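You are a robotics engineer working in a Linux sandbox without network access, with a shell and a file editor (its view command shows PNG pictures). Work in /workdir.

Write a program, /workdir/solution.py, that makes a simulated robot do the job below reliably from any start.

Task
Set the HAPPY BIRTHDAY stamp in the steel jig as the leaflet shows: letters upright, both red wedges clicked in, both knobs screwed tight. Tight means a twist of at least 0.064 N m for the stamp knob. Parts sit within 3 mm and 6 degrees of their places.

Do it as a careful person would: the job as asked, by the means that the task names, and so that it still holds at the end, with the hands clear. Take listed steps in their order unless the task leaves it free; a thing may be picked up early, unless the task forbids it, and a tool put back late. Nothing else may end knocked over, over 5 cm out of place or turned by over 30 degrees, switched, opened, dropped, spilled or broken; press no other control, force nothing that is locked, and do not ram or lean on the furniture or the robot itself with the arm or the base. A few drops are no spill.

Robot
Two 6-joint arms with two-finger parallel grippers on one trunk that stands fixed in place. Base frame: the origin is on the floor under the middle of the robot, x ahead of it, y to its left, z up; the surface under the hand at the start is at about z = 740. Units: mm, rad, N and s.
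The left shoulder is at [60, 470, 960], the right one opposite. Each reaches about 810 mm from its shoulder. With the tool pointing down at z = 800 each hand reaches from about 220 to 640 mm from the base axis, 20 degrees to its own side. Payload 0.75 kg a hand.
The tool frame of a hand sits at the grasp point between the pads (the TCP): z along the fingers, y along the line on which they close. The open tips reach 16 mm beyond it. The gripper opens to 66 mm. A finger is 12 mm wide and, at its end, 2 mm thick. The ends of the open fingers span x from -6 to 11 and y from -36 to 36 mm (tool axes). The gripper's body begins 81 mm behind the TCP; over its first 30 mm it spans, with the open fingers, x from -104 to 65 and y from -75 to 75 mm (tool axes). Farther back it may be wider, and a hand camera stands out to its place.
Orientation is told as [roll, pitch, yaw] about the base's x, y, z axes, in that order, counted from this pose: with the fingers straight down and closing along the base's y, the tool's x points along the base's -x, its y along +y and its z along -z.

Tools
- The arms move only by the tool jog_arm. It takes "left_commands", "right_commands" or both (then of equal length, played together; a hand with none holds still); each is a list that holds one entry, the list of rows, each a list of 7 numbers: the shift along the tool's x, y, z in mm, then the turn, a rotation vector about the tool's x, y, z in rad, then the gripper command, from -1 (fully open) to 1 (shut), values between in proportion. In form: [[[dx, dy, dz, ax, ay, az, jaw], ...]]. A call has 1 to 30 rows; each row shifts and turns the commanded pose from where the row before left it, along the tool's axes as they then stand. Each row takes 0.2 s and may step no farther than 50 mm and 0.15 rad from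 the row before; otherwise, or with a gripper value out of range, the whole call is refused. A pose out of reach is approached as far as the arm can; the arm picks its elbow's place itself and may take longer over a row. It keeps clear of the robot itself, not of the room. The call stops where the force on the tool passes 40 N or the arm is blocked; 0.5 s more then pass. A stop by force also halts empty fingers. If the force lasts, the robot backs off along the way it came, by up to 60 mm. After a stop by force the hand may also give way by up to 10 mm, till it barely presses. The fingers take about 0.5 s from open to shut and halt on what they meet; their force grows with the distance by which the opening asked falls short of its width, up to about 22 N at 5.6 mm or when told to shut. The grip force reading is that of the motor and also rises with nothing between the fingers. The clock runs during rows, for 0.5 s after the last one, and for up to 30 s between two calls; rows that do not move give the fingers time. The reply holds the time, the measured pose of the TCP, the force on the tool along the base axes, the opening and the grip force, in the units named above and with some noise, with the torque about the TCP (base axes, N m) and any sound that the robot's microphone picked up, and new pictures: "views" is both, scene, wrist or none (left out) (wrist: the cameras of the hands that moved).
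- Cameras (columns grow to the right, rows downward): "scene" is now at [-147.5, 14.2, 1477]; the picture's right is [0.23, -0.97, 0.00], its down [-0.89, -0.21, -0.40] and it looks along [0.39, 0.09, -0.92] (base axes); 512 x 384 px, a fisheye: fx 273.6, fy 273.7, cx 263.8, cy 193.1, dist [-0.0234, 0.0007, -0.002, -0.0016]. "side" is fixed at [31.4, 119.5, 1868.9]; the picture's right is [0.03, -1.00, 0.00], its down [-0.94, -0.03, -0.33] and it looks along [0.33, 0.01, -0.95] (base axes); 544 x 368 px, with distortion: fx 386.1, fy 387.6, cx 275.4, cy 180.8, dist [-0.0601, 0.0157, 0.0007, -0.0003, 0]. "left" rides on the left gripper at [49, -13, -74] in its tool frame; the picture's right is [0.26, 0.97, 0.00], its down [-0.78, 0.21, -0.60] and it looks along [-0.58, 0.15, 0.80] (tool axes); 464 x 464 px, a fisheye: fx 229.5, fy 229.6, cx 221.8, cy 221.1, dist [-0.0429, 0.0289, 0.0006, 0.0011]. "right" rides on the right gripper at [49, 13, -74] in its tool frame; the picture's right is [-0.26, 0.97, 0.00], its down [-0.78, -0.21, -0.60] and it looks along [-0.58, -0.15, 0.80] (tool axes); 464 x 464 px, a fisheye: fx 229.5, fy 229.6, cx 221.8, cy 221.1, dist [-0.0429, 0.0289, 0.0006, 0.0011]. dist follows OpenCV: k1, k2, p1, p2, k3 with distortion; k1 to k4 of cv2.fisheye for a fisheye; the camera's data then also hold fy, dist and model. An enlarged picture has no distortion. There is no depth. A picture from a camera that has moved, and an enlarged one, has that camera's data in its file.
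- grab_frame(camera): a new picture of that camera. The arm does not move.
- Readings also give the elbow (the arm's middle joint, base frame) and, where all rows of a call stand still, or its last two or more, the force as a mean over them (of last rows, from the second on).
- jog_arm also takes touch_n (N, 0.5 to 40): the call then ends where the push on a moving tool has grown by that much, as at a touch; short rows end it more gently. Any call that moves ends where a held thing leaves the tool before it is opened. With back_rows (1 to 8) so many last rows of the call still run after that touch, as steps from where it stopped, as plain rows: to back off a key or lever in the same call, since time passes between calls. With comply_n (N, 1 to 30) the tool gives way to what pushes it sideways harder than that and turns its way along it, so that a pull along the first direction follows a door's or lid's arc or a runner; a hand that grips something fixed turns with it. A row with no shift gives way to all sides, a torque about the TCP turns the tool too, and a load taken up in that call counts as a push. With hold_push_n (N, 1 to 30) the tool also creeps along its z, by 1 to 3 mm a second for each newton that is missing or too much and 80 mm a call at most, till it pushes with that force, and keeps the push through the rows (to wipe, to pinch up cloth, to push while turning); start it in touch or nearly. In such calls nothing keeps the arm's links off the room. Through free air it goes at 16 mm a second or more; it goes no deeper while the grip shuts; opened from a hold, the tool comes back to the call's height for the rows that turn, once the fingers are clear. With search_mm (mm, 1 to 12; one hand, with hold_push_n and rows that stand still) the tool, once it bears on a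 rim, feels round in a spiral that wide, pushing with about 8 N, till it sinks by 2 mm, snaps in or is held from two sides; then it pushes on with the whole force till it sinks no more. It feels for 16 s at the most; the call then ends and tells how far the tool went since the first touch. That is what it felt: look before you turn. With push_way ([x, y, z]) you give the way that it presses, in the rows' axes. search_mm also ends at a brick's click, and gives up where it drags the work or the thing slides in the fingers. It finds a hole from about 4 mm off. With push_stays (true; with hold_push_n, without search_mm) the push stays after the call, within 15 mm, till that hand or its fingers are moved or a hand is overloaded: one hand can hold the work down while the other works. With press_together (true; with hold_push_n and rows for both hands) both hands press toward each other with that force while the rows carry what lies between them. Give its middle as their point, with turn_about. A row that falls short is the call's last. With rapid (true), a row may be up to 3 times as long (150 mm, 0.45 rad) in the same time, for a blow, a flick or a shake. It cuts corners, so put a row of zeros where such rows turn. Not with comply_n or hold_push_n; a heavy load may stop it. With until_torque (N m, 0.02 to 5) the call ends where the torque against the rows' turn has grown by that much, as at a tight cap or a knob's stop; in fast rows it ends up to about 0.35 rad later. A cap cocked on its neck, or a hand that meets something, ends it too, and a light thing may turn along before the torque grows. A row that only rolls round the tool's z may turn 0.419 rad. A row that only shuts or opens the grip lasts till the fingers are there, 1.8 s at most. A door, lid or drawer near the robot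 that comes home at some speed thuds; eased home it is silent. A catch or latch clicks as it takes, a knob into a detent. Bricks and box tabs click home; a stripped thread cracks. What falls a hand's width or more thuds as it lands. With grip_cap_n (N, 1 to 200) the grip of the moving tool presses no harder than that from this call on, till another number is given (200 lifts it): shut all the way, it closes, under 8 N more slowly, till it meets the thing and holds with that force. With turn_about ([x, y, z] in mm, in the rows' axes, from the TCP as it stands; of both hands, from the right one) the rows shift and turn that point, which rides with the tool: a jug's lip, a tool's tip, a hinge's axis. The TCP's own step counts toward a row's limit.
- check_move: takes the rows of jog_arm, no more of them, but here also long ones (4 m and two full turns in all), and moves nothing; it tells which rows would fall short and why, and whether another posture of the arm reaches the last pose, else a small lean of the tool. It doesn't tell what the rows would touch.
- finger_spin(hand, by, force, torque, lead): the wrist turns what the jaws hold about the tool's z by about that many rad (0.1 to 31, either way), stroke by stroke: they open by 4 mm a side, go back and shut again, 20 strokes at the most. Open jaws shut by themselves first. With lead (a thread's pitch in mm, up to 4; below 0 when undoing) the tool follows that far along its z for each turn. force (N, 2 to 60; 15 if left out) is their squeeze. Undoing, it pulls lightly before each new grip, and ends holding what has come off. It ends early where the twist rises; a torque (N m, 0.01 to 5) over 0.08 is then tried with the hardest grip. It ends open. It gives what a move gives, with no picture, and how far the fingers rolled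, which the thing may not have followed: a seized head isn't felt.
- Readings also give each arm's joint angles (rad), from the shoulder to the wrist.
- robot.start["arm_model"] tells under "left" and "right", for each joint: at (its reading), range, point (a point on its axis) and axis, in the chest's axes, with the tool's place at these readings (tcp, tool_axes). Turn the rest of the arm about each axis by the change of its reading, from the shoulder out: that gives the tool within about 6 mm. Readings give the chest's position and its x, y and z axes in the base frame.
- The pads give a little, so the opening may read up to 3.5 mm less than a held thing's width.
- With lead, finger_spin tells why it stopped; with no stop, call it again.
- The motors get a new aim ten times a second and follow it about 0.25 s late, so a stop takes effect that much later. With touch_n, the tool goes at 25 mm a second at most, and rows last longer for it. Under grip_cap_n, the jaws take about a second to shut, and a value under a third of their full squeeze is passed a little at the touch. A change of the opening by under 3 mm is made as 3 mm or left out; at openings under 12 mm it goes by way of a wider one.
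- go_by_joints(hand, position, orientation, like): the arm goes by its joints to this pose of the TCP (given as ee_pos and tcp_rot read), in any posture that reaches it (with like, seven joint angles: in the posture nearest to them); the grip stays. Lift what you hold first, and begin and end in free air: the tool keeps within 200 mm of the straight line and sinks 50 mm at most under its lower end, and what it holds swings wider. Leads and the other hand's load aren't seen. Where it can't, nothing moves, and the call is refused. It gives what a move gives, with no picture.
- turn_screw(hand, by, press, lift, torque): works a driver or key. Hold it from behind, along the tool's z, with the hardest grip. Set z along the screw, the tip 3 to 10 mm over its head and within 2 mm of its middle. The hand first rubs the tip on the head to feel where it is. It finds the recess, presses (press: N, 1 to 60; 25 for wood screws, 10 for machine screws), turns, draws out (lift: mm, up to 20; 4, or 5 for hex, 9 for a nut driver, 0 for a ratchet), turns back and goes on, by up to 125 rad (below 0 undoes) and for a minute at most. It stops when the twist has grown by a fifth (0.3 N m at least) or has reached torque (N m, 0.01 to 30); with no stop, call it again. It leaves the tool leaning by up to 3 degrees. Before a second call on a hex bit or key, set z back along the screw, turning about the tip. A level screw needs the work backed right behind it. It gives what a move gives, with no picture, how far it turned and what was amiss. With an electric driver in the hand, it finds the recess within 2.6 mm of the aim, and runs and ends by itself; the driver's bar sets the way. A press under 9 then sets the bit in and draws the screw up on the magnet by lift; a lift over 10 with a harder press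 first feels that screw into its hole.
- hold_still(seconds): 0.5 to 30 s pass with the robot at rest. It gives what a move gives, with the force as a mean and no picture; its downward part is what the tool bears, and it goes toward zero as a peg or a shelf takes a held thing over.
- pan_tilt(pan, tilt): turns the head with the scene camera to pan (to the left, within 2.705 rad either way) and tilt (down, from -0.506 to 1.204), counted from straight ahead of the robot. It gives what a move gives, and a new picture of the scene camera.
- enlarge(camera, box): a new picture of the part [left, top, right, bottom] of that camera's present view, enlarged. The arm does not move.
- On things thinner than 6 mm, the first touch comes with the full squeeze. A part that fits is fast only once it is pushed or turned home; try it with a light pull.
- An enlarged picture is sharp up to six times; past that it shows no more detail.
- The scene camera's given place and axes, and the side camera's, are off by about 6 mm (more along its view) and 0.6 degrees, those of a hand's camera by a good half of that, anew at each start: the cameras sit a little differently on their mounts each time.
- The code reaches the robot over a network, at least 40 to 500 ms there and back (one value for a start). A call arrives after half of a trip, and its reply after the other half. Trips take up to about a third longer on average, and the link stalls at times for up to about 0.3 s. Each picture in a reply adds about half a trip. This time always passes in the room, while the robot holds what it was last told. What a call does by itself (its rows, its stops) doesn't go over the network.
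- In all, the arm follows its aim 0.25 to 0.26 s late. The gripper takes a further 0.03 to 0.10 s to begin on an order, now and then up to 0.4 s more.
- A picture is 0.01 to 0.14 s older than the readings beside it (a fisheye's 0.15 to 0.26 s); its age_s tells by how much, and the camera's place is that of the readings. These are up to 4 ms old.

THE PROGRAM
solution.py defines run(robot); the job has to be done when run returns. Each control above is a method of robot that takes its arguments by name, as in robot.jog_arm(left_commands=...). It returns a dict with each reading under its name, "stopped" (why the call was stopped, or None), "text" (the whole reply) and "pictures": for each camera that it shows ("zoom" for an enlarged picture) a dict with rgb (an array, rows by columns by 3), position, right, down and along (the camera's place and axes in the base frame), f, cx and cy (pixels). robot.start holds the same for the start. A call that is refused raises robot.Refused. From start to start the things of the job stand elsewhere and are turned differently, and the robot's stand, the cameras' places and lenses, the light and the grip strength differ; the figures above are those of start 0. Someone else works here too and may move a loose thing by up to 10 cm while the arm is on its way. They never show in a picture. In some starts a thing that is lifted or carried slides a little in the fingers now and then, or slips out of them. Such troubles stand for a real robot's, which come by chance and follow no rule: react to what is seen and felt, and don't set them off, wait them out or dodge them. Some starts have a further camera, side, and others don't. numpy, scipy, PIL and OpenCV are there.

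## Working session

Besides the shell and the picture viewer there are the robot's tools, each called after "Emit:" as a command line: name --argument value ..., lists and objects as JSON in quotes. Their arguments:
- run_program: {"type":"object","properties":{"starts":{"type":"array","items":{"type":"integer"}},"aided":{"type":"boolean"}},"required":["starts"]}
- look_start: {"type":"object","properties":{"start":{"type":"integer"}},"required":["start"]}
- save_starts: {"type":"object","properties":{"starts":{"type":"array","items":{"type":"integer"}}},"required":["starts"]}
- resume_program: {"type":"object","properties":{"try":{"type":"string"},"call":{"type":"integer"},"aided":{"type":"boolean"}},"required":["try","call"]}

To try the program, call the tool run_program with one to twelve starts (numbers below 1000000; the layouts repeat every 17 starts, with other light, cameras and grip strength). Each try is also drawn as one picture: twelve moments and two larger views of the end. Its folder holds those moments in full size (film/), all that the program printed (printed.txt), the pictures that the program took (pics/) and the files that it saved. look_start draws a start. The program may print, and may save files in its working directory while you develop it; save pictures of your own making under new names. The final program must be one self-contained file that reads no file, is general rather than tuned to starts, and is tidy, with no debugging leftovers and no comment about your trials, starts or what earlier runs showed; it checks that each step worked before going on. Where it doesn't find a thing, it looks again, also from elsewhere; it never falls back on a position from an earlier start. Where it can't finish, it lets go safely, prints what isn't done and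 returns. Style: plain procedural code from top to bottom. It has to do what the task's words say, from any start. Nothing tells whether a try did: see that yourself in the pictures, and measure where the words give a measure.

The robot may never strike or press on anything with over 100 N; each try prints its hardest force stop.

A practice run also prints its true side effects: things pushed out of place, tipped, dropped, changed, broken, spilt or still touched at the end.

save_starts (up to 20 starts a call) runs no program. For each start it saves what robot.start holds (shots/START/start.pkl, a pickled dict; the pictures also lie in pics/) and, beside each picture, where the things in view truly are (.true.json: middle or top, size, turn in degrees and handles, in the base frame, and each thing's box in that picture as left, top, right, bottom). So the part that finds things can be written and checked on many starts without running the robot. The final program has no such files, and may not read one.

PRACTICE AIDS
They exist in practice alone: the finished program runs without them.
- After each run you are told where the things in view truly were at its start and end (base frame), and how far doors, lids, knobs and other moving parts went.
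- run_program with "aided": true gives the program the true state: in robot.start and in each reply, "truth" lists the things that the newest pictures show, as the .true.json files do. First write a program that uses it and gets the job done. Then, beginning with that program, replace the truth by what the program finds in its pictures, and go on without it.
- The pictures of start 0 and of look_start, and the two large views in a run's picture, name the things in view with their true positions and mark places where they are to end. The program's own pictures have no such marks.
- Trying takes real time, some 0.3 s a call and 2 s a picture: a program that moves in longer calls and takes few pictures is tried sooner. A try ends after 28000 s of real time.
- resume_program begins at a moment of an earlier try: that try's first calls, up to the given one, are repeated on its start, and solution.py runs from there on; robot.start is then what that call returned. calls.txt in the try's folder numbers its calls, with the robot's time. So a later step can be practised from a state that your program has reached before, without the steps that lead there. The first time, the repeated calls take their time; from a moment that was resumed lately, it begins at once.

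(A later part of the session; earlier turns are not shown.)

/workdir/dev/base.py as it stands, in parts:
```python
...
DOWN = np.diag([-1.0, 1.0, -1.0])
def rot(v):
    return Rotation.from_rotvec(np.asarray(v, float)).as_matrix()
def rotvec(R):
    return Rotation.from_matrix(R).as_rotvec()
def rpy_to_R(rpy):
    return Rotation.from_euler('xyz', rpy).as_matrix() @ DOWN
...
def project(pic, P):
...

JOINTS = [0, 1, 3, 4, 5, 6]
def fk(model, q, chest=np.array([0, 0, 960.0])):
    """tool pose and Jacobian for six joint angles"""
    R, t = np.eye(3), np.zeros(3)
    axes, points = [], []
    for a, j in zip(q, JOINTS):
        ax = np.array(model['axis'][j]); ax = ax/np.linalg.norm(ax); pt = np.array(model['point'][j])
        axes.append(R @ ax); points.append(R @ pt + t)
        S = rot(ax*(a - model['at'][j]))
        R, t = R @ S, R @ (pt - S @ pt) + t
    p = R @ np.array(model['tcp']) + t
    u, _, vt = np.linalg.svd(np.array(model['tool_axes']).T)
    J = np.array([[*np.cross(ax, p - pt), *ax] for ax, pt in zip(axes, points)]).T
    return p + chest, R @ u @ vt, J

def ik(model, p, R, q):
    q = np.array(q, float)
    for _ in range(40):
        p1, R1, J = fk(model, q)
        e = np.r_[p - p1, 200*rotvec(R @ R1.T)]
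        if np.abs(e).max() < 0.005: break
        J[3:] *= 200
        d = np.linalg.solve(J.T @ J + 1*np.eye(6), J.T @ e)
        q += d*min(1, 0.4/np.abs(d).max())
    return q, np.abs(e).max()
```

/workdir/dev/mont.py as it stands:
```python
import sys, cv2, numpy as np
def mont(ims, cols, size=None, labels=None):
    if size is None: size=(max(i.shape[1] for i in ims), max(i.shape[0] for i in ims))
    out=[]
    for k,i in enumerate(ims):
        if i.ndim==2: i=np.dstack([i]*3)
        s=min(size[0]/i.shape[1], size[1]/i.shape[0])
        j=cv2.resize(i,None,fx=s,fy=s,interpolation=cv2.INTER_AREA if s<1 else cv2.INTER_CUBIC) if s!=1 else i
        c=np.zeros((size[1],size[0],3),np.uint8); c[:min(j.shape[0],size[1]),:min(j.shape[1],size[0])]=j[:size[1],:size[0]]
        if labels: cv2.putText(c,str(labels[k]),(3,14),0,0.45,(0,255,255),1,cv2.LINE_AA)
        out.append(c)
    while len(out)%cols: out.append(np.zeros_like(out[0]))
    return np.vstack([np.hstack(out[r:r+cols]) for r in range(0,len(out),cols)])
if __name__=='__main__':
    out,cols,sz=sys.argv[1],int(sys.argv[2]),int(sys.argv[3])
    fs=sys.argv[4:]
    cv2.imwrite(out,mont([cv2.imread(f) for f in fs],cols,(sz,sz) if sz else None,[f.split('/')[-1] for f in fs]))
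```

```bash
cd /workdir && python3 - <<'EOF'
s=open('dev/base.py').read()
s=s[:s.index('JOINTS = [0')]
s+='''
JOINTS = [0, 1, 3, 4, 5, 6]
MIRROR = {'left': np.array([-1, 1, 1, -1, 1, -1.0]), 'right': np.ones(6)}
SHOULDER = {'left': np.array([60, 470, 960.0]), 'right': np.array([60, -470, 960.0])}
Q_LOW = np.array([-3.054, -1.815, 0.035, -3.054, -1.833, -3.054])
Q_HIGH = np.array([3.054, 1.222, 3.107, 3.054, 2.199, 3.054])
UPPER, FORE, HAND = np.array([59.55, 0, 300.0]), 300.0, 199.8

def rz(a):
    c, s = math.cos(a), math.sin(a)
    return np.array([[c, -s, 0], [s, c, 0], [0, 0, 1.0]])
def ry(a):
    c, s = math.cos(a), math.sin(a)
    return np.array([[c, 0, s], [0, 1.0, 0], [-s, 0, c]])
def rx(a):
    c, s = math.cos(a), math.sin(a)
    return np.array([[1.0, 0, 0], [0, c, -s], [0, s, c]])
def wrap(a):
    return (a + np.pi) % (2*np.pi) - np.pi

def fk(h, q, jac=False):
    R1 = rz(q[0]); R2 = R1 @ ry(q[1]); R3 = R2 @ ry(q[2]); R4 = R3 @ rz(q[3]); R5 = R4 @ ry(q[4]); R = R5 @ rz(q[5])
    s = SHOULDER[h]; e = s + R2 @ UPPER; w = e + FORE*R3[:, 2]; p = w + HAND*R[:, 2]
    if not jac: return p, R
    axes = np.array([R1[:, 2], R1[:, 1], R1[:, 1], R3[:, 2], R4[:, 1], R[:, 2]])
    return p, R, np.vstack([np.cross(axes, p - np.array([s, s, e, w, w, w])).T, axes.T])

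def ik(h, p, R, near=None):
    w = p - HAND*R[:, 2] - SHOULDER[h]
    L = np.linalg.norm(UPPER); d = np.linalg.norm(w); lean = math.atan2(UPPER[0], UPPER[2])
    c = (d*d - L*L - FORE*FORE)/(2*L*FORE)
    if abs(c) > 1: return None
    bend = math.acos(c)
    q1 = math.atan2(w[1], w[0])
    q2 = math.atan2(math.hypot(w[0], w[1]), w[2]) - math.atan2(FORE*math.sin(bend), L + FORE*c) - lean
    q3 = bend + lean
    M = (rz(q1) @ ry(q2 + q3)).T @ R
    q4, q5, q6 = math.atan2(M[1, 2], M[0, 2]), math.acos(np.clip(M[2, 2], -1, 1)), math.atan2(M[2, 1], -M[2, 0])
    q = np.array([q1, q2, q3, q4, q5, q6])
    if near is not None:
        alt = np.array([q1, q2, q3, q4 + np.pi, -q5, q6 + np.pi])
        q, alt = near + wrap(q - near), near + wrap(alt - near)
        if np.abs(alt - near).sum() < np.abs(q - near).sum(): q = alt
    return q
'''
open('dev/base.py','w').write(s)
EOF
cat > dev/rig.py <<'EOF'

LOG = []
def pose(r, h):
    return np.array(r[h + '_ee_pos'], float), rpy_to_R(r[h + '_tcp_rot'])
def qof(r, h):
    q = np.array(r[h + '_joint angles'])[JOINTS]*MIRROR[h]
    p, R = pose(r, h)
    p1, R1, J = fk(h, q, True)
    W = np.r_[[1/0.05]*3, [1/0.0003]*3]
    A = np.vstack([J*W[:, None], np.eye(6)/0.001])
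    return q + np.linalg.lstsq(A, np.r_[np.r_[p - p1, rotvec(R @ R1.T)]*W, np.zeros(6)], rcond=None)[0]
def tilt_R(az, tilt, roll=0.0):
    """fingers lean toward azimuth az by tilt (deg), rolled about tool z"""
    return rot([0, 0, np.radians(az)]) @ rot([0, -np.radians(tilt), 0]) @ DOWN @ rot([0, 0, np.radians(roll)])

class Rig:
    def __init__(s, robot):
        s.robot = robot
        s.qc = {h: qof(robot.start, h) for h in ('left', 'right')}
        s.jaw = {'left': -1, 'right': -1}
        s.last = robot.start
    def play(s, h, qs, still=0, quiet=False, **kw):
        p0, R0 = fk(h, s.qc[h])
        rows = []
        for q in qs:
            p, R = fk(h, q)
            rows.append([*(R0.T @ (p - p0)), *rotvec(R0.T @ R), s.jaw[h]])
            p0, R0 = p, R
        rows += [[0]*6 + [s.jaw[h]]]*still
        for i in range(0, len(rows), 30):
            r = s.robot.jog_arm(**{h + '_commands': [[[float(v) for v in row] for row in rows[i:i + 30]]]}, **kw)
            if 'out of reach' in r['text']: print('!!', r['text'])
        if len(qs): s.qc[h] = np.array(qs[-1])
        pm, Rm = pose(r, h)
        if not quiet: print(h, 'cmd', p0.round(1), 'err', (pm - p0).round(1), np.degrees(rotvec(Rm @ R0.T)).round(2), 'F', r[h + '_ft_force'], r['stopped'], r['time_s'])
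        r.pop('truth', None)
        LOG.append(('go', h, s.qc[h].copy(), len(rows), r)); s.last = r
        return r
    def goq(s, h, q, step=45, **kw):
        q0 = s.qc[h]
        ps = [fk(h, q0 + (q - q0)*u) for u in np.linspace(0, 1, 11)]
        n = max(max(np.linalg.norm(a[0] - b[0])/step, np.linalg.norm(rotvec(a[1].T @ b[1]))/0.14) for a, b in zip(ps, ps[1:]))*10
        n = max(n, np.abs(q - q0).max()/0.25)
        n = max(1, int(np.ceil(1.5*n)))
        u = np.linspace(0, 1, n + 1)[1:]; u = u*u*(3 - 2*u)
        return s.play(h, [q0 + (q - q0)*a for a in u], **kw)
    def go(s, h, p, R, **kw):
        return s.goq(h, ik(h, np.array(p, float), R), **kw)
    def snap(s, cam, box=None, tag=None):
        r = s.robot.grab_frame(camera=cam) if box is None else s.robot.enlarge(camera=cam, box=[int(round(b)) for b in box])
        LOG.append(('pic', cam, tag, r, s.last))
        return r['pictures'][cam if box is None else 'zoom']
    def zoom_at(s, cam, pic, P, half, tag=None):
        u, v = project(pic, P)
        H, W = pic['rgb'].shape[:2]
        u = np.clip(u, half, W - half); v = np.clip(v, half, H - half)
        return s.snap(cam, [u - half, v - half, u + half, v + half], tag)
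EOF
cat > dev/explore4.py <<'EOF'

def run(robot):
    np.set_printoptions(suppress=True, linewidth=200)
    g = Rig(robot)
    h = 'right'
    def view(tag, P, az, tilt, back, half, roll=0, extra=()):
        R = tilt_R(az, tilt, roll)
        P = np.array(P, float)
        p = P - R[:, 2]*back
        q = ik(h, p, R)
        if q is None or q[2] < 0.45 or np.abs(q[[3, 5]]).max() > 2.9 or q[4] < 0.15: print('skip', tag, az, tilt, q); return
        p0, R0 = fk(h, g.qc[h])
        g.go(h, p0 - R0[:, 2]*20 + [0, 0, max(0, 860 - p0[2])], R0, quiet=True)
        g.go(h, p - R[:, 2]*20 + [0, 0, max(0, 860 - p[2])], R, quiet=True)
        g.go(h, p, R, still=1)
        pic = g.snap(h, tag=tag)
        g.zoom_at(h, pic, P, half, tag)
        for X in extra: g.zoom_at(h, pic, X, half, tag)
    view('f', [596, -255, 755], 10, 25, 60, 70)
    view('f', [596, -255, 755], 70, 35, 90, 70)
    view('f', [580, -120, 755], 50, 40, 90, 70)
    view('j', [449, -165, 745], 0, 10, 65, 70)
    view('j', [449, -165, 745], 80, 35, 90, 70)
    K = [286, -42, 752]
    view('k', K, 0, 0, 55, 60)
    view('k', K, 10, 35, 85, 50)
    view('k', K, 90, 35, 85, 50)
    view('s', [341, -79, 765], 45, 20, 65, 55)
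    g.go(h, [420, -60, 880], tilt_R(90, 25))
    g.go(h, [440, -40, 850], tilt_R(90, 25))
    q0 = g.qc[h].copy()
    def show(tag, r):
        print(tag, ((qof(r, h) - q0)*1000).round(1), ((qof(r, h) - g.qc[h])*1000).round(1), (pose(r, h)[0] - fk(h, q0)[0]).round(1))
    for i in range(3): show('zero', g.play(h, [], still=3, quiet=True))
    for i in range(6): show('tiny', g.play(h, [g.qc[h] + 1e-5], quiet=True))
    for i in range(6): show('tiny5', g.play(h, [g.qc[h] + 1e-5*k for k in range(1, 6)], quiet=True))
    for i in range(16): show('1mrad', g.play(h, [g.qc[h] + 1e-3*np.array([1, 1, -1, 1, 1, 1])], quiet=True))
    for i in range(16): show('j1 2mrad', g.play(h, [g.qc[h] + 2e-3*np.array([1, 0, 0, 0, 0, 0])], quiet=True))
    for i in range(8): show('j1 12mrad', g.play(h, [g.qc[h] - k*2e-3*np.array([1, 0, 0, 0, 0, 0]) for k in range(1, 7)], quiet=True))
    pickle.dump(LOG, open('log.pkl', 'wb'))
EOF
cat dev/base.py dev/rig.py dev/explore4.py > solution.py
```

```text
(no output)
```

Emit:
run_program --starts '[0]'

```text
start 0: the program ran to its end; ended at 128 s after 102 calls; force stops 0; side effects: none; picture: runs/006_start0/film.png
truly, at the start (base frame, mm): stamp frame middle [587.0, -183.0, 754.0], turned -84.0 degrees; flower stamp middle [552.0, 87.0, 758.0], turned 15.0 degrees; letter h stamp middle [320.0, -451.0, 758.0], turned -106.0 degrees; letter a stamp middle [310.0, -364.0, 758.0], turned -36.0 degrees; letter p stamp middle [341.0, -79.0, 758.0], turned -2.0 degrees; letter p stamp middle [457.0, 260.0, 758.0], turned -176.0 degrees; letter y stamp middle [511.0, 238.0, 758.0], turned -146.0 degrees; flower stamp middle [476.0, -264.0, 758.0], turned 123.0 degrees; letter b stamp middle [419.0, -237.0, 758.0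], turned 132.0 degrees; letter i stamp middle [612.0, 127.0, 758.0], turned 81.0 degrees; letter r stamp middle [651.0, 182.0, 758.0], turned -177.0 degrees; letter t stamp middle [404.0, 212.0, 758.0], turned 139.0 degrees; letter h stamp middle [390.0, 154.0, 758.0], turned -175.0 degrees; letter d stamp middle [642.0, 353.0, 758.0], turned 180.0 degrees; letter a stamp middle [535.0, -1.0, 758.0], turned -170.0 degrees; letter y stamp middle [608.0, 50.0, 758.0], turned 114.0 degrees
truly, at the end (base frame, mm): stamp frame middle [587.0, -183.0, 754.0], turned -84.0 degrees; flower stamp middle [552.0, 87.0, 758.0], turned 15.0 degrees; letter h stamp middle [320.0, -451.0, 758.0], turned -106.0 degrees; letter a stamp middle [310.0, -364.0, 758.0], turned -36.0 degrees; letter p stamp middle [341.0, -79.0, 758.0], turned -2.0 degrees; letter p stamp middle [457.0, 260.0, 758.0], turned -176.0 degrees; letter y stamp middle [511.0, 238.0, 758.0], turned -146.0 degrees; flower stamp middle [476.0, -264.0, 758.0], turned 123.0 degrees; letter b stamp middle [419.0, -237.0, 758.0], turned 132.0 degrees; letter i stamp middle [612.0, 127.0, 758.0], turned 81.0 degrees; letter r stamp middle [651.0, 182.0, 758.0], turned -177.0 degrees; letter t stamp middle [404.0, 212.0, 758.0], turned 139.0 degrees; letter h stamp middle [390.0, 154.0, 758.0], turned -175.0 degrees; letter d stamp middle [642.0, 353.0, 758.0], turned 180.0 degrees; letter a stamp middle [535.0, -1.0, 758.0], turned -170.0 degrees; letter y stamp middle [608.0, 50.0, 758.0], turned 114.0 degrees
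.7  7.4  0.2]
j1 2mrad [ 17.1  13.4 -25.9   1.4  24.8  23. ] [ -1.2  -2.9 -10.3 -15.    8.5   6.7] [-7.2  8.6 -0. ]
j1 2mrad [ 18.4  14.2 -26.    1.3  23.8  24. ] [ -2.   -2.1 -10.4 -15.    7.5   7.6] [-7.6  9.1 -0.4]
j1 2mrad [ 21.1  13.7 -26.2   1.   24.3  27. ] [ -1.3  -2.6 -10.6 -15.4   8.   10.6] [-8.8 10.1 -0.1]
j1 2mrad [ 21.3  14.3 -27.3   2.1  26.3  28.5] [ -3.1  -2.  -11.6 -14.3   9.9  12.1] [-9.1 10.3 -0.1]
j1 2mrad [ 23.9  14.6 -28.4  -0.   31.7  30.5] [ -2.5  -1.8 -12.8 -16.4  15.4  14.2] [-10.8  10.7  -0.2]
j1 2mrad [ 26.   14.1 -27.8   0.9  31.5  29.2] [ -2.3  -2.3 -12.1 -15.5  15.2  12.9] [-11.9  11.5  -0.1]
j1 2mrad [ 28.   14.1 -27.7   0.9  31.6  29.2] [ -2.4  -2.3 -12.1 -15.4  15.3  12.8] [-12.8  12.2  -0.1]
j1 2mrad [ 30.4  15.6 -28.6   4.   29.1  27.4] [ -1.9  -0.7 -13.  -12.3  12.7  11. ] [-13.6  13.8  -0.4]
j1 2mrad [ 30.7  16.1 -27.3   6.3  27.1  23.8] [ -3.6  -0.2 -11.7 -10.1  10.7   7.5] [-13.9  14.1  -0.9]
j1 2mrad [ 32.8  15.5 -24.6   6.3  23.   20.3] [ -3.6  -0.9  -8.9 -10.    6.6   3.9] [-14.7  14.7  -1.3]
j1 2mrad [ 33.9  15.9 -25.5   6.4  25.2  20.5] [-4.4 -0.4 -9.8 -9.9  8.8  4.1] [-15.4  15.1  -1.3]
j1 2mrad [ 37.   15.8 -24.2   6.4  22.3  20.2] [-3.4 -0.5 -8.5 -9.9  6.   3.8] [-16.6  16.2  -1.6]
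j1 2mrad [ 40.1  15.8 -24.3   5.2  24.5  22.1] [ -2.2  -0.5  -8.7 -11.2   8.1   5.7] [-18.2  17.   -1.7]
j1 2mrad [ 43.4  16.  -23.    4.4  22.   26. ] [ -1.   -0.3  -7.3 -11.9   5.7   9.6] [-19.5  18.   -2.2]
j1 2mrad [ 45.2  16.7 -24.2   3.2  23.9  28.6] [ -1.1   0.3  -8.5 -13.1   7.5  12.3] [-20.3  18.6  -2.3]
j1 2mrad [ 45.4  16.1 -23.4   8.1  23.1  18.4] [-2.9 -0.3 -7.7 -8.2  6.7  2. ] [-20.8  19.2  -1.9]
j1 12mrad [ 38.2  16.4 -23.7   4.1  27.3  23.4] [  1.8   0.   -8.  -12.3  10.9   7.1] [-17.9  15.7  -2.4]
j1 12mrad [ 25.3  17.1 -25.1   5.1  27.8  19.5] [  0.9   0.7  -9.4 -11.3  11.4   3.2] [-12.1  11.3  -2.3]
j1 12mrad [ 14.1  18.  -27.8   3.8  28.   19.8] [  1.8   1.6 -12.1 -12.6  11.6   3.4] [-6.6  7.5 -2. ]
j1 12mrad [  2.2  17.8 -27.    6.3  23.5  19.9] [  1.8   1.4 -11.4 -10.    7.1   3.5] [-1.   3.6 -1.8]
j1 12mrad [-10.7  19.3 -29.9   4.3  30.   20.9] [  1.    2.9 -14.2 -12.1  13.7   4.6] [ 4.1 -1.7 -2.1]
j1 12mrad [-22.   19.  -29.    3.3  28.3  21.1] [  1.7   2.6 -13.4 -13.1  12.    4.7] [ 9.1 -6.2 -2.2]
j1 12mrad [-34.2  19.7 -30.3   1.9  30.3  20. ] [  1.4   3.3 -14.7 -14.4  13.9   3.7] [ 14.3 -11.1  -2.3]
j1 12mrad [-45.4  20.1 -30.1   0.3  27.4  22.4] [  2.2   3.7 -14.4 -16.1  11.    6. ] [ 19.5 -15.6  -2.6]
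```

```bash
cd /workdir; head -44 runs/006_start0/printed.txt | cut -c1-220; python3 dev/mont.py pics/a.png 3 464 runs/006_start0/pics/*_zoom.png
```

```text
right cmd [ 571.  -259.4  809.4] err [0.8 1.3 5.5] [ 0.27 -0.05  0.03] F [0.5, 0.6, 5.0] None 5.3
right cmd [ 578.3 -303.5  828.7] err [ 0.2 -0.8  5.9] [ 0.2  -0.32 -0.09] F [-1.6, -0.7, 2.8] None 12.1
right cmd [ 542.8 -164.3  823.9] err [-1.4 -1.6  2.7] [ 0.09  0.21 -0.03] F [-8.8, -5.1, 4.3] None 16.9
right cmd [ 437.7 -165.   809. ] err [1.5 2.9 6.1] [ 0.28 -0.6   0.17] F [-0.8, 0.1, 2.8] None 23.8
right cmd [ 440.  -215.8  818.7] err [3.3 0.3 7. ] [ 0.44 -0.55  0.17] F [1.2, 0.2, 4.5] None 31.8
right cmd [286. -42. 807.] err [2.6 0.6 5.7] [ 0.23 -0.63  0.12] F [1.1, 2.7, 4.9] None 40.0
right cmd [238.  -50.5 821.6] err [2.9 1.8 5.1] [ 0.18 -0.5  -0.14] F [0.3, 1.8, 4.6] None 45.4
right cmd [286.  -90.8 821.6] err [2.4 1.1 4.9] [ 0.01 -0.66  0.24] F [0.2, -3.0, 3.7] None 53.7
right cmd [325.3 -94.7 826.1] err [1.9 2.2 4.2] [ 0.21 -0.59  0.16] F [0.0, 1.4, 4.9] None 59.5
right cmd [420. -60. 880.] err [-0.2 -1.2  1.3] [-0.3  -0.26  0.18] F [-10.9, -8.1, 0.7] None 63.0
right cmd [440. -40. 850.] err [-0.3 -3.   2.5] [-0.42 -0.21  0.2 ] F [-10.1, -8.5, 0.3] None 64.1
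zero [-1.9 -6.5  3.1 -8.3  4.1 -0.2] [-1.9 -6.5  3.1 -8.3  4.1 -0.2] [ 0.6 -2.3  2. ]
zero [-1.9 -5.7  1.5 -8.5  4.8  0.1] [-1.9 -5.7  1.5 -8.5  4.8  0.1] [ 0.8 -2.1  2.1]
zero [-1.8 -5.2  0.5 -8.6  4.9  0.4] [-1.8 -5.2  0.5 -8.6  4.9  0.4] [ 0.9 -1.9  2.1]
tiny [-1.8 -5.1  0.2 -8.7  5.2  0.5] [-1.8 -5.1  0.2 -8.7  5.2  0.5] [ 0.9 -1.9  2.1]
tiny [-1.8 -4.7 -0.4 -8.7  5.4  0.6] [-1.8 -4.7 -0.4 -8.7  5.3  0.6] [ 1.  -1.8  2.1]
tiny [-1.4 -5.3  0.3 -8.8  5.5  0.9] [-1.5 -5.3  0.2 -8.8  5.5  0.9] [ 0.7 -1.8  2.2]
tiny [-1.3 -5.  -0.  -8.7  5.4  1. ] [-1.3 -5.  -0.  -8.8  5.4  1. ] [ 0.7 -1.7  2.1]
tiny [-1.3 -4.8 -0.4 -8.8  5.7  1.1] [-1.4 -4.8 -0.4 -8.9  5.7  1. ] [ 0.7 -1.7  2.1]
tiny [-1.3 -4.2 -1.  -8.8  5.7  1.1] [-1.4 -4.3 -1.1 -8.9  5.7  1.1] [ 0.8 -1.6  2. ]
tiny5 [-1.2 -3.9 -1.3 -8.8  5.6  1.2] [-1.3 -4.  -1.4 -8.9  5.5  1.1] [ 0.8 -1.5  1.9]
tiny5 [-1.3 -3.5 -1.5 -8.8  5.5  1.1] [-1.4 -3.7 -1.7 -8.9  5.4  0.9] [ 0.9 -1.5  1.8]
tiny5 [-1.2 -3.  -2.3 -8.9  5.8  1.3] [-1.4 -3.2 -2.5 -9.1  5.6  1. ] [ 0.9 -1.4  1.7]
tiny5 [-1.5 -2.1 -3.2 -8.8  5.8  0.9] [-1.8 -2.3 -3.5 -9.1  5.5  0.7] [ 1.2 -1.4  1.5]
tiny5 [-1.7 -1.6 -3.7 -8.3  6.6  0.5] [-2.  -1.9 -4.1 -8.6  6.3  0.2] [ 1.2 -1.4  1.4]
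tiny5 [-1.6 -1.1 -4.  -8.2  6.3  0.5] [-1.9 -1.5 -4.3 -8.6  5.9  0.1] [ 1.2 -1.3  1.2]
1mrad [-1.5 -1.2 -3.8 -8.7  5.6  2.6] [ -2.9  -2.5  -3.2 -10.    4.2   1.3] [ 1.3 -1.3  1.2]
1mrad [-1.1 -0.6 -4.6 -8.5  6.4  1.2] [ -3.5  -2.9  -2.9 -10.9   4.   -1.1] [ 1.1 -1.1  1.1]
1mrad [ 1.4 -0.6 -4.9 -8.1  7.3  3.4] [ -1.9  -3.9  -2.3 -11.4   4.    0. ] [-0.1 -0.1  1.2]
1mrad [ 4.2 -0.7 -4.  -8.6  5.2  7.4] [ -0.2  -5.   -0.3 -12.9   0.8   3.1] [-1.1  0.9  1. ]
1mrad [ 3.9  1.2 -8.6 -7.2 11.5  6.6] [ -1.4  -4.2  -4.  -12.5   6.1   1.2] [-1.3  1.2  1.3]
1mrad [  5.2   2.2 -10.6  -7.2  12.6   9.9] [ -1.1  -4.1  -4.9 -13.5   6.3   3.5] [-1.7  1.9  1.3]
1mrad [  5.7   2.7 -11.1  -7.2  12.4  10.4] [ -1.6  -4.6  -4.5 -14.6   5.1   3. ] [-1.8  2.2  1.2]
1mrad [  5.9   2.5 -11.5   0.2  12.2   7.6] [-2.5 -5.9 -3.8 -8.2  3.8 -0.7] [-2.3  3.3  1.9]
1mrad [  5.9   3.  -11.4   0.3  11.7   7.4] [-3.5 -6.3 -2.8 -9.   2.4 -2. ] [-2.3  3.3  1.6]
1mrad [  5.9   4.7 -11.3   1.7  11.9   6.1] [-4.5 -5.7 -1.7 -8.6  1.5 -4.3] [-2.6  3.3  0.7]
1mrad [  7.8   5.3 -12.7   0.1  13.9  12.7] [ -3.5  -6.   -2.  -11.3   2.5   1.3] [-3.4  3.9  0.6]
1mrad [  9.3   7.1 -15.4   2.   18.9  15.2] [ -3.1  -5.3  -3.8 -10.3   6.5   2.8] [-4.6  4.6  0.4]
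1mrad [ 11.    8.  -16.1   1.9  18.   16.6] [ -2.4  -5.3  -3.4 -11.5   4.6   3.2] [-5.1  5.4  0.1]
1mrad [ 12.2   8.1 -17.    1.4  18.4  18.3] [ -2.2  -6.2  -3.3 -13.    4.    3.9] [-5.5  5.9  0.3]
1mrad [ 12.4  12.7 -24.3   1.   23.6  20.5] [ -3.   -2.7  -9.7 -14.3   8.3   5.2] [-5.2  6.6 -0.1]
1mrad [ 14.1  12.7 -25.3   0.7  23.7  22.4] [ -2.3  -3.7  -9.7 -15.7   7.4   6.1] [-5.7  7.4  0.2]
j1 2mrad [ 17.1  13.4 -25.9   1.4  24.8  23. ] [ -1.2  -2.9 -10.3 -15.    8.5   6.7] [-7.2  8.6 -0. ]
j1 2mrad [ 18.4  14.2 -26.    1.3  23.8  24. ] [ -2.   -2.1 -10.4 -15.    7.5   7.6] [-7.6  9.1 -0.4]
```

View /workdir/pics/a.png

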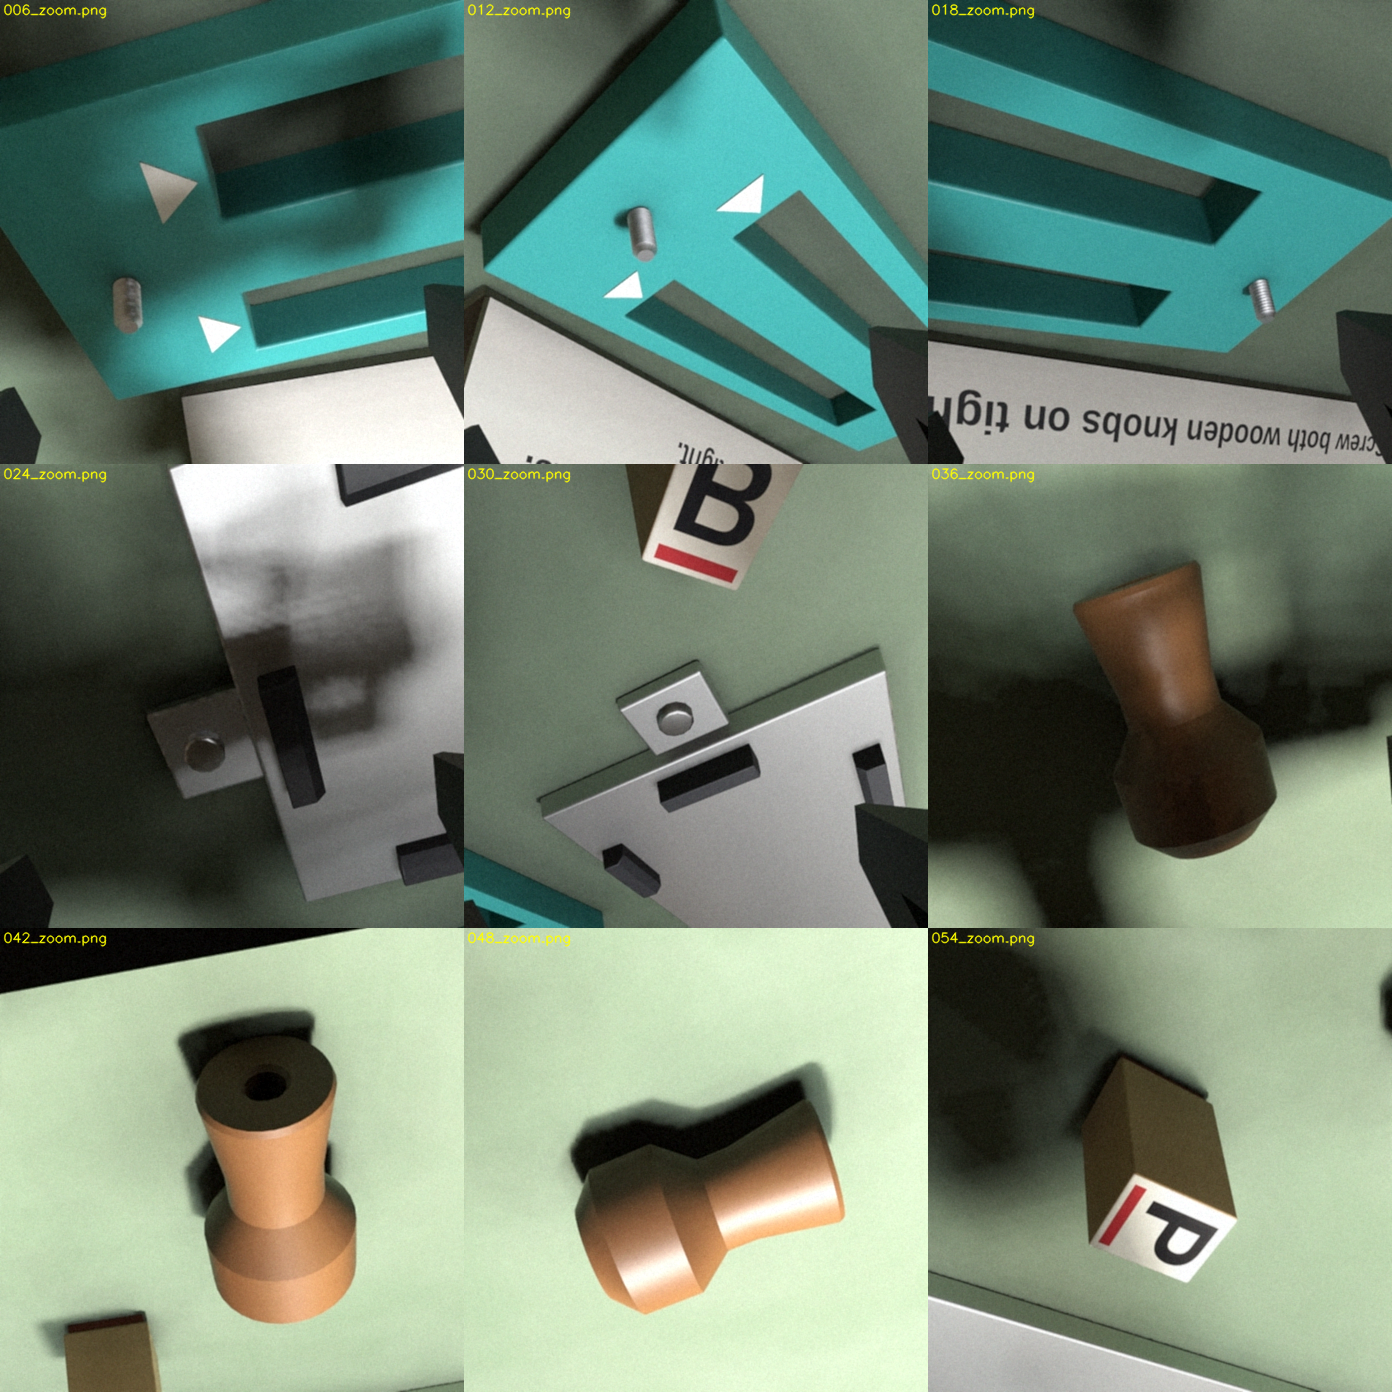

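```bash
cd /workdir && cat > dev/explore5.py <<'EOF'

def run(robot):
    np.set_printoptions(suppress=True, linewidth=200)
    g = Rig(robot)
    truth = robot.start.get('truth')
    rng = np.random.default_rng(1)
    for h, s in (('left', 1), ('right', -1)):
        g.go(h, [250, s*520, 1000], tilt_R(0, 0), quiet=True)
    r = robot.pan_tilt(pan=0, tilt=0.87)
    sc = r['pictures']['scene']; LOG.append(('pic', 'scene', 'full', r, r))
    for x in (350, 620):
        for y in (330, 0, -330):
            g.zoom_at('scene', sc, [x, y, 760], 56, 'tile')
    for h, s in (('right', -1), ('left', 1)):
        g.go(h, [400, s*300, 900], tilt_R(-s*30, 10), quiet=True)
        pic = g.snap(h, tag='fingers')
        for jaw in (-1, -0.3, 0.4, 1):
            g.jaw[h] = jaw
            r = g.play(h, [], still=4, quiet=True)
            print(jaw, r[h + '_width'])
            g.snap(h, tag='fingers')
            g.snap(h, [110, 70, 334, 294], tag='fingers')
        g.jaw[h] = -1
        n = 0
        while n < 22:
            P = np.array([rng.uniform(300, 560), s*rng.uniform(-120, 400), 760])
            az = np.degrees(math.atan2(P[1] - s*470, P[0] - 60)) + rng.uniform(-70, 70)
            tilt = rng.uniform(0, 40)
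            R = tilt_R(az, tilt, rng.uniform(-100, 100) if tilt < 20 else 0)
            p = P - R[:, 2]*rng.uniform(100, 150)
            q = ik(h, p, R)
            if q is None or q[2] < 0.5 or np.abs(q[[3, 5]]).max() > 2.6 or q[4] < 0.25 or (p - 104*R[:, 0] - 110*R[:, 2])[0] > 600: continue
            if min(fk(h, g.qc[h] + (q - g.qc[h])*u)[0][2] for u in np.linspace(0, 1, 11)) < 825: continue
            if max(fk(h, g.qc[h] + (q - g.qc[h])*u)[0][0] for u in np.linspace(0, 1, 11)) > 540: continue
            g.goq(h, q, still=1, quiet=True)
            g.snap(h, tag='cal')
            n += 1
        g.go(h, fk(h, g.qc[h])[0]*[1, 1, 0] + [-30, s*30, 900], fk(h, g.qc[h])[1], quiet=True)
        g.go(h, [250, s*520, 1000], tilt_R(0, 0), quiet=True)
    pickle.dump((truth, LOG), open('log.pkl', 'wb'))
EOF
cat dev/base.py dev/rig.py dev/explore5.py > solution.py
```

```text
(no output)
```

Emit:
run_program --starts '[0,3,13]' --aided true

```text
start 0: the program ran to its end; ended at 237 s after 133 calls; force stops 0; side effects: none; picture: runs/007_start0/film.png
truly, at the start (base frame, mm): stamp frame middle [587.0, -183.0, 754.0], turned -84.0 degrees; flower stamp middle [552.0, 87.0, 758.0], turned 15.0 degrees; letter h stamp middle [320.0, -451.0, 758.0], turned -106.0 degrees; letter a stamp middle [310.0, -364.0, 758.0], turned -36.0 degrees; letter p stamp middle [341.0, -79.0, 758.0], turned -2.0 degrees; letter p stamp middle [457.0, 260.0, 758.0], turned -176.0 degrees; letter y stamp middle [511.0, 238.0, 758.0], turned -146.0 degrees; flower stamp middle [476.0, -264.0, 758.0], turned 123.0 degrees; letter b stamp middle [419.0, -237.0, 758.0], turned 132.0 degrees; letter i stamp middle [612.0, 127.0, 758.0], turned 81.0 degrees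; letter r stamp middle [651.0, 182.0, 758.0], turned -177.0 degrees; letter t stamp middle [404.0, 212.0, 758.0], turned 139.0 degrees; letter h stamp middle [390.0, 154.0, 758.0], turned -175.0 degrees; letter d stamp middle [642.0, 353.0, 758.0], turned 180.0 degrees; letter a stamp middle [535.0, -1.0, 758.0], turned -170.0 degrees; letter y stamp middle [608.0, 50.0, 758.0], turned 114.0 degrees
truly, at the end (base frame, mm): stamp frame middle [587.0, -183.0, 754.0], turned -84.0 degrees; flower stamp middle [552.0, 87.0, 758.0], turned 15.0 degrees; letter h stamp middle [320.0, -451.0, 758.0], turned -106.0 degrees; letter a stamp middle [310.0, -364.0, 758.0], turned -36.0 degrees; letter p stamp middle [341.0, -79.0, 758.0], turned -2.0 degrees; letter p stamp middle [457.0, 260.0, 758.0], turned -176.0 degrees; letter y stamp middle [511.0, 238.0, 758.0], turned -146.0 degrees; flower stamp middle [476.0, -264.0, 758.0], turned 123.0 degrees; letter b stamp middle [419.0, -237.0, 758.0], turned 132.0 degrees; letter i stamp middle [612.0, 127.0, 758.0], turned 81.0 degrees; letter r stamp middle [651.0, 182.0, 758.0], turned -177.0 degrees; letter t stamp middle [404.0, 212.0, 758.0], turned 139.0 degrees; letter h stamp middle [390.0, 154.0, 758.0], turned -175.0 degrees; letter d stamp middle [642.0, 353.0, 758.0], turned 180.0 degrees; letter a stamp middle [535.0, -1.0, 758.0], turned -170.0 degrees; letter y stamp middle [608.0, 50.0, 758.0], turned 114.0 degrees
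-1 66.1
-0.3 42.9
0.4 20.0
1 0.0
-1 66.1
-0.3 42.9
0.4 20.0
1 0.0

start 3: the program ran to its end; ended at 236 s after 133 calls; force stops 0; side effects: none; picture: runs/007_start3/film.png
truly, at the start (base frame, mm): stamp frame middle [616.0, -330.0, 754.0], turned -98.0 degrees; flower stamp middle [652.0, 257.0, 758.0], turned 88.0 degrees; letter h stamp middle [289.0, -391.0, 758.0], turned 62.0 degrees; letter a stamp middle [517.0, -53.0, 758.0], turned 14.0 degrees; letter p stamp middle [613.0, 357.0, 758.0], turned -153.0 degrees; letter p stamp middle [714.0, 210.0, 758.0], turned -100.0 degrees; letter y stamp middle [394.0, 368.0, 758.0], turned -47.0 degrees; flower stamp middle [557.0, -108.0, 758.0], turned 162.0 degrees; letter b stamp middle [469.0, -447.0, 758.0], turned 154.0 degrees; letter i stamp middle [360.0, 102.0, 758.0], turned 81.0 degrees; letter r stamp middle [241.0, 188.0, 758.0], turned 118.0 degrees; letter t stamp middle [420.0, 196.0, 758.0], turned -26.0 degrees; letter h stamp middle [388.0, 11.0, 758.0], turned -173.0 degrees; letter d stamp middle [277.0, 55.0, 758.0], turned -139.0 degrees; letter a stamp middle [574.0, 57.0, 758.0], turned 129.0 degrees; letter y stamp middle [517.0, 109.0, 758.0], turned -132.0 degrees
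truly, at the end (base frame, mm): stamp frame middle [616.0, -330.0, 754.0], turned -98.0 degrees; flower stamp middle [652.0, 257.0, 758.0], turned 88.0 degrees; letter h stamp middle [289.0, -391.0, 758.0], turned 62.0 degrees; letter a stamp middle [517.0, -53.0, 758.0], turned 14.0 degrees; letter p stamp middle [613.0, 357.0, 758.0], turned -153.0 degrees; letter p stamp middle [714.0, 210.0, 758.0], turned -100.0 degrees; letter y stamp middle [394.0, 368.0, 758.0], turned -47.0 degrees; flower stamp middle [557.0, -108.0, 758.0], turned 162.0 degrees; letter b stamp middle [469.0, -447.0, 758.0], turned 154.0 degrees; letter i stamp middle [360.0, 102.0, 758.0], turned 81.0 degrees; letter r stamp middle [241.0, 188.0, 758.0], turned 118.0 degrees; letter t stamp middle [420.0, 196.0, 758.0], turned -26.0 degrees; letter h stamp middle [388.0, 11.0, 758.0], turned -173.0 degrees; letter d stamp middle [277.0, 55.0, 758.0], turned -139.0 degrees; letter a stamp middle [574.0, 57.0, 758.0], turned 129.0 degrees; letter y stamp middle [517.0, 109.0, 758.0], turned -132.0 degrees
-1 66.0
-0.3 42.9
0.4 20.0
1 0.0
-1 66.0
-0.3 42.9
0.4 20.0
1 0.0

start 13: the program ran to its end; ended at 273 s after 133 calls; force stops 0; side effects: none; picture: runs/007_start13/film.png
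truly, at the start (base frame, mm): stamp frame middle [557.0, -285.0, 754.0], turned -107.0 degrees; flower stamp middle [326.0, 248.0, 758.0], turned 2.0 degrees; letter h stamp middle [323.0, -220.0, 758.0], turned 120.0 degrees; letter a stamp middle [300.0, -100.0, 758.0], turned -73.0 degrees; letter p stamp middle [404.0, 164.0, 758.0], turned -145.0 degrees; letter p stamp middle [577.0, 409.0, 758.0], turned 92.0 degrees; letter y stamp middle [638.0, 263.0, 758.0], turned 90.0 degrees; flower stamp middle [552.0, 38.0, 758.0], turned -4.0 degrees; letter b stamp middle [377.0, -287.0, 758.0], turned -38.0 degrees; letter i stamp middle [563.0, 212.0, 758.0], turned -113.0 degrees; letter r stamp middle [378.0, 240.0, 758.0], turned 64.0 degrees; letter t stamp middle [589.0, 269.0, 758.0], turned 82.0 degrees; letter h stamp middle [458.0, 317.0, 758.0], turned 32.0 degrees; letter d stamp middle [327.0, 357.0, 758.0], turned 128.0 degrees; letter a stamp middle [400.0, -390.0, 758.0], turned -64.0 degrees; letter y stamp middle [527.0, 150.0, 758.0], turned 177.0 degrees
truly, at the end (base frame, mm): stamp frame middle [557.0, -285.0, 754.0], turned -107.0 degrees; flower stamp middle [326.0, 248.0, 758.0], turned 2.0 degrees; letter h stamp middle [323.0, -220.0, 758.0], turned 120.0 degrees; letter a stamp middle [300.0, -100.0, 758.0], turned -73.0 degrees; letter p stamp middle [404.0, 164.0, 758.0], turned -145.0 degrees; letter p stamp middle [577.0, 409.0, 758.0], turned 92.0 degrees; letter y stamp middle [638.0, 263.0, 758.0], turned 90.0 degrees; flower stamp middle [552.0, 38.0, 758.0], turned -4.0 degrees; letter b stamp middle [377.0, -287.0, 758.0], turned -38.0 degrees; letter i stamp middle [563.0, 212.0, 758.0], turned -113.0 degrees;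 letter r stamp middle [378.0, 240.0, 758.0], turned 64.0 degrees; letter t stamp middle [589.0, 269.0, 758.0], turned 82.0 degrees; letter h stamp middle [458.0, 317.0, 758.0], turned 32.0 degrees; letter d stamp middle [327.0, 357.0, 758.0], turned 128.0 degrees; letter a stamp middle [400.0, -390.0, 758.0], turned -64.0 degrees; letter y stamp middle [527.0, 150.0, 758.0], turned 177.0 degrees
-1 66.0
-0.3 42.9
0.4 20.0
1 0.0
-1 66.0
-0.3 42.9
0.4 20.0
1 0.0
```

```bash
cd /workdir; python3 dev/mont.py pics/a.png 3 512 $(ls runs/007_start3/pics/*_zoom.png | head -6); python3 - <<'EOF'
import sys; sys.path.insert(0,'dev')
from base import *
from mont import mont
T,L=pickle.load(open('runs/007_start3/log.pkl','rb'))
ims=[]
for e in L:
    if e[0]=='pic' and e[2]=='fingers' and e[1]=='right':
        p=list(e[3]['pictures'].values())[0]; im=p['rgb'][...,::-1]; ims.append((255*(im/255.)**0.55).astype(np.uint8))
cv2.imwrite('pics/b.png',mont(ims[1::2]+ims[2::2],4,(400,400)))
EOF
```

```text
(no output)
```

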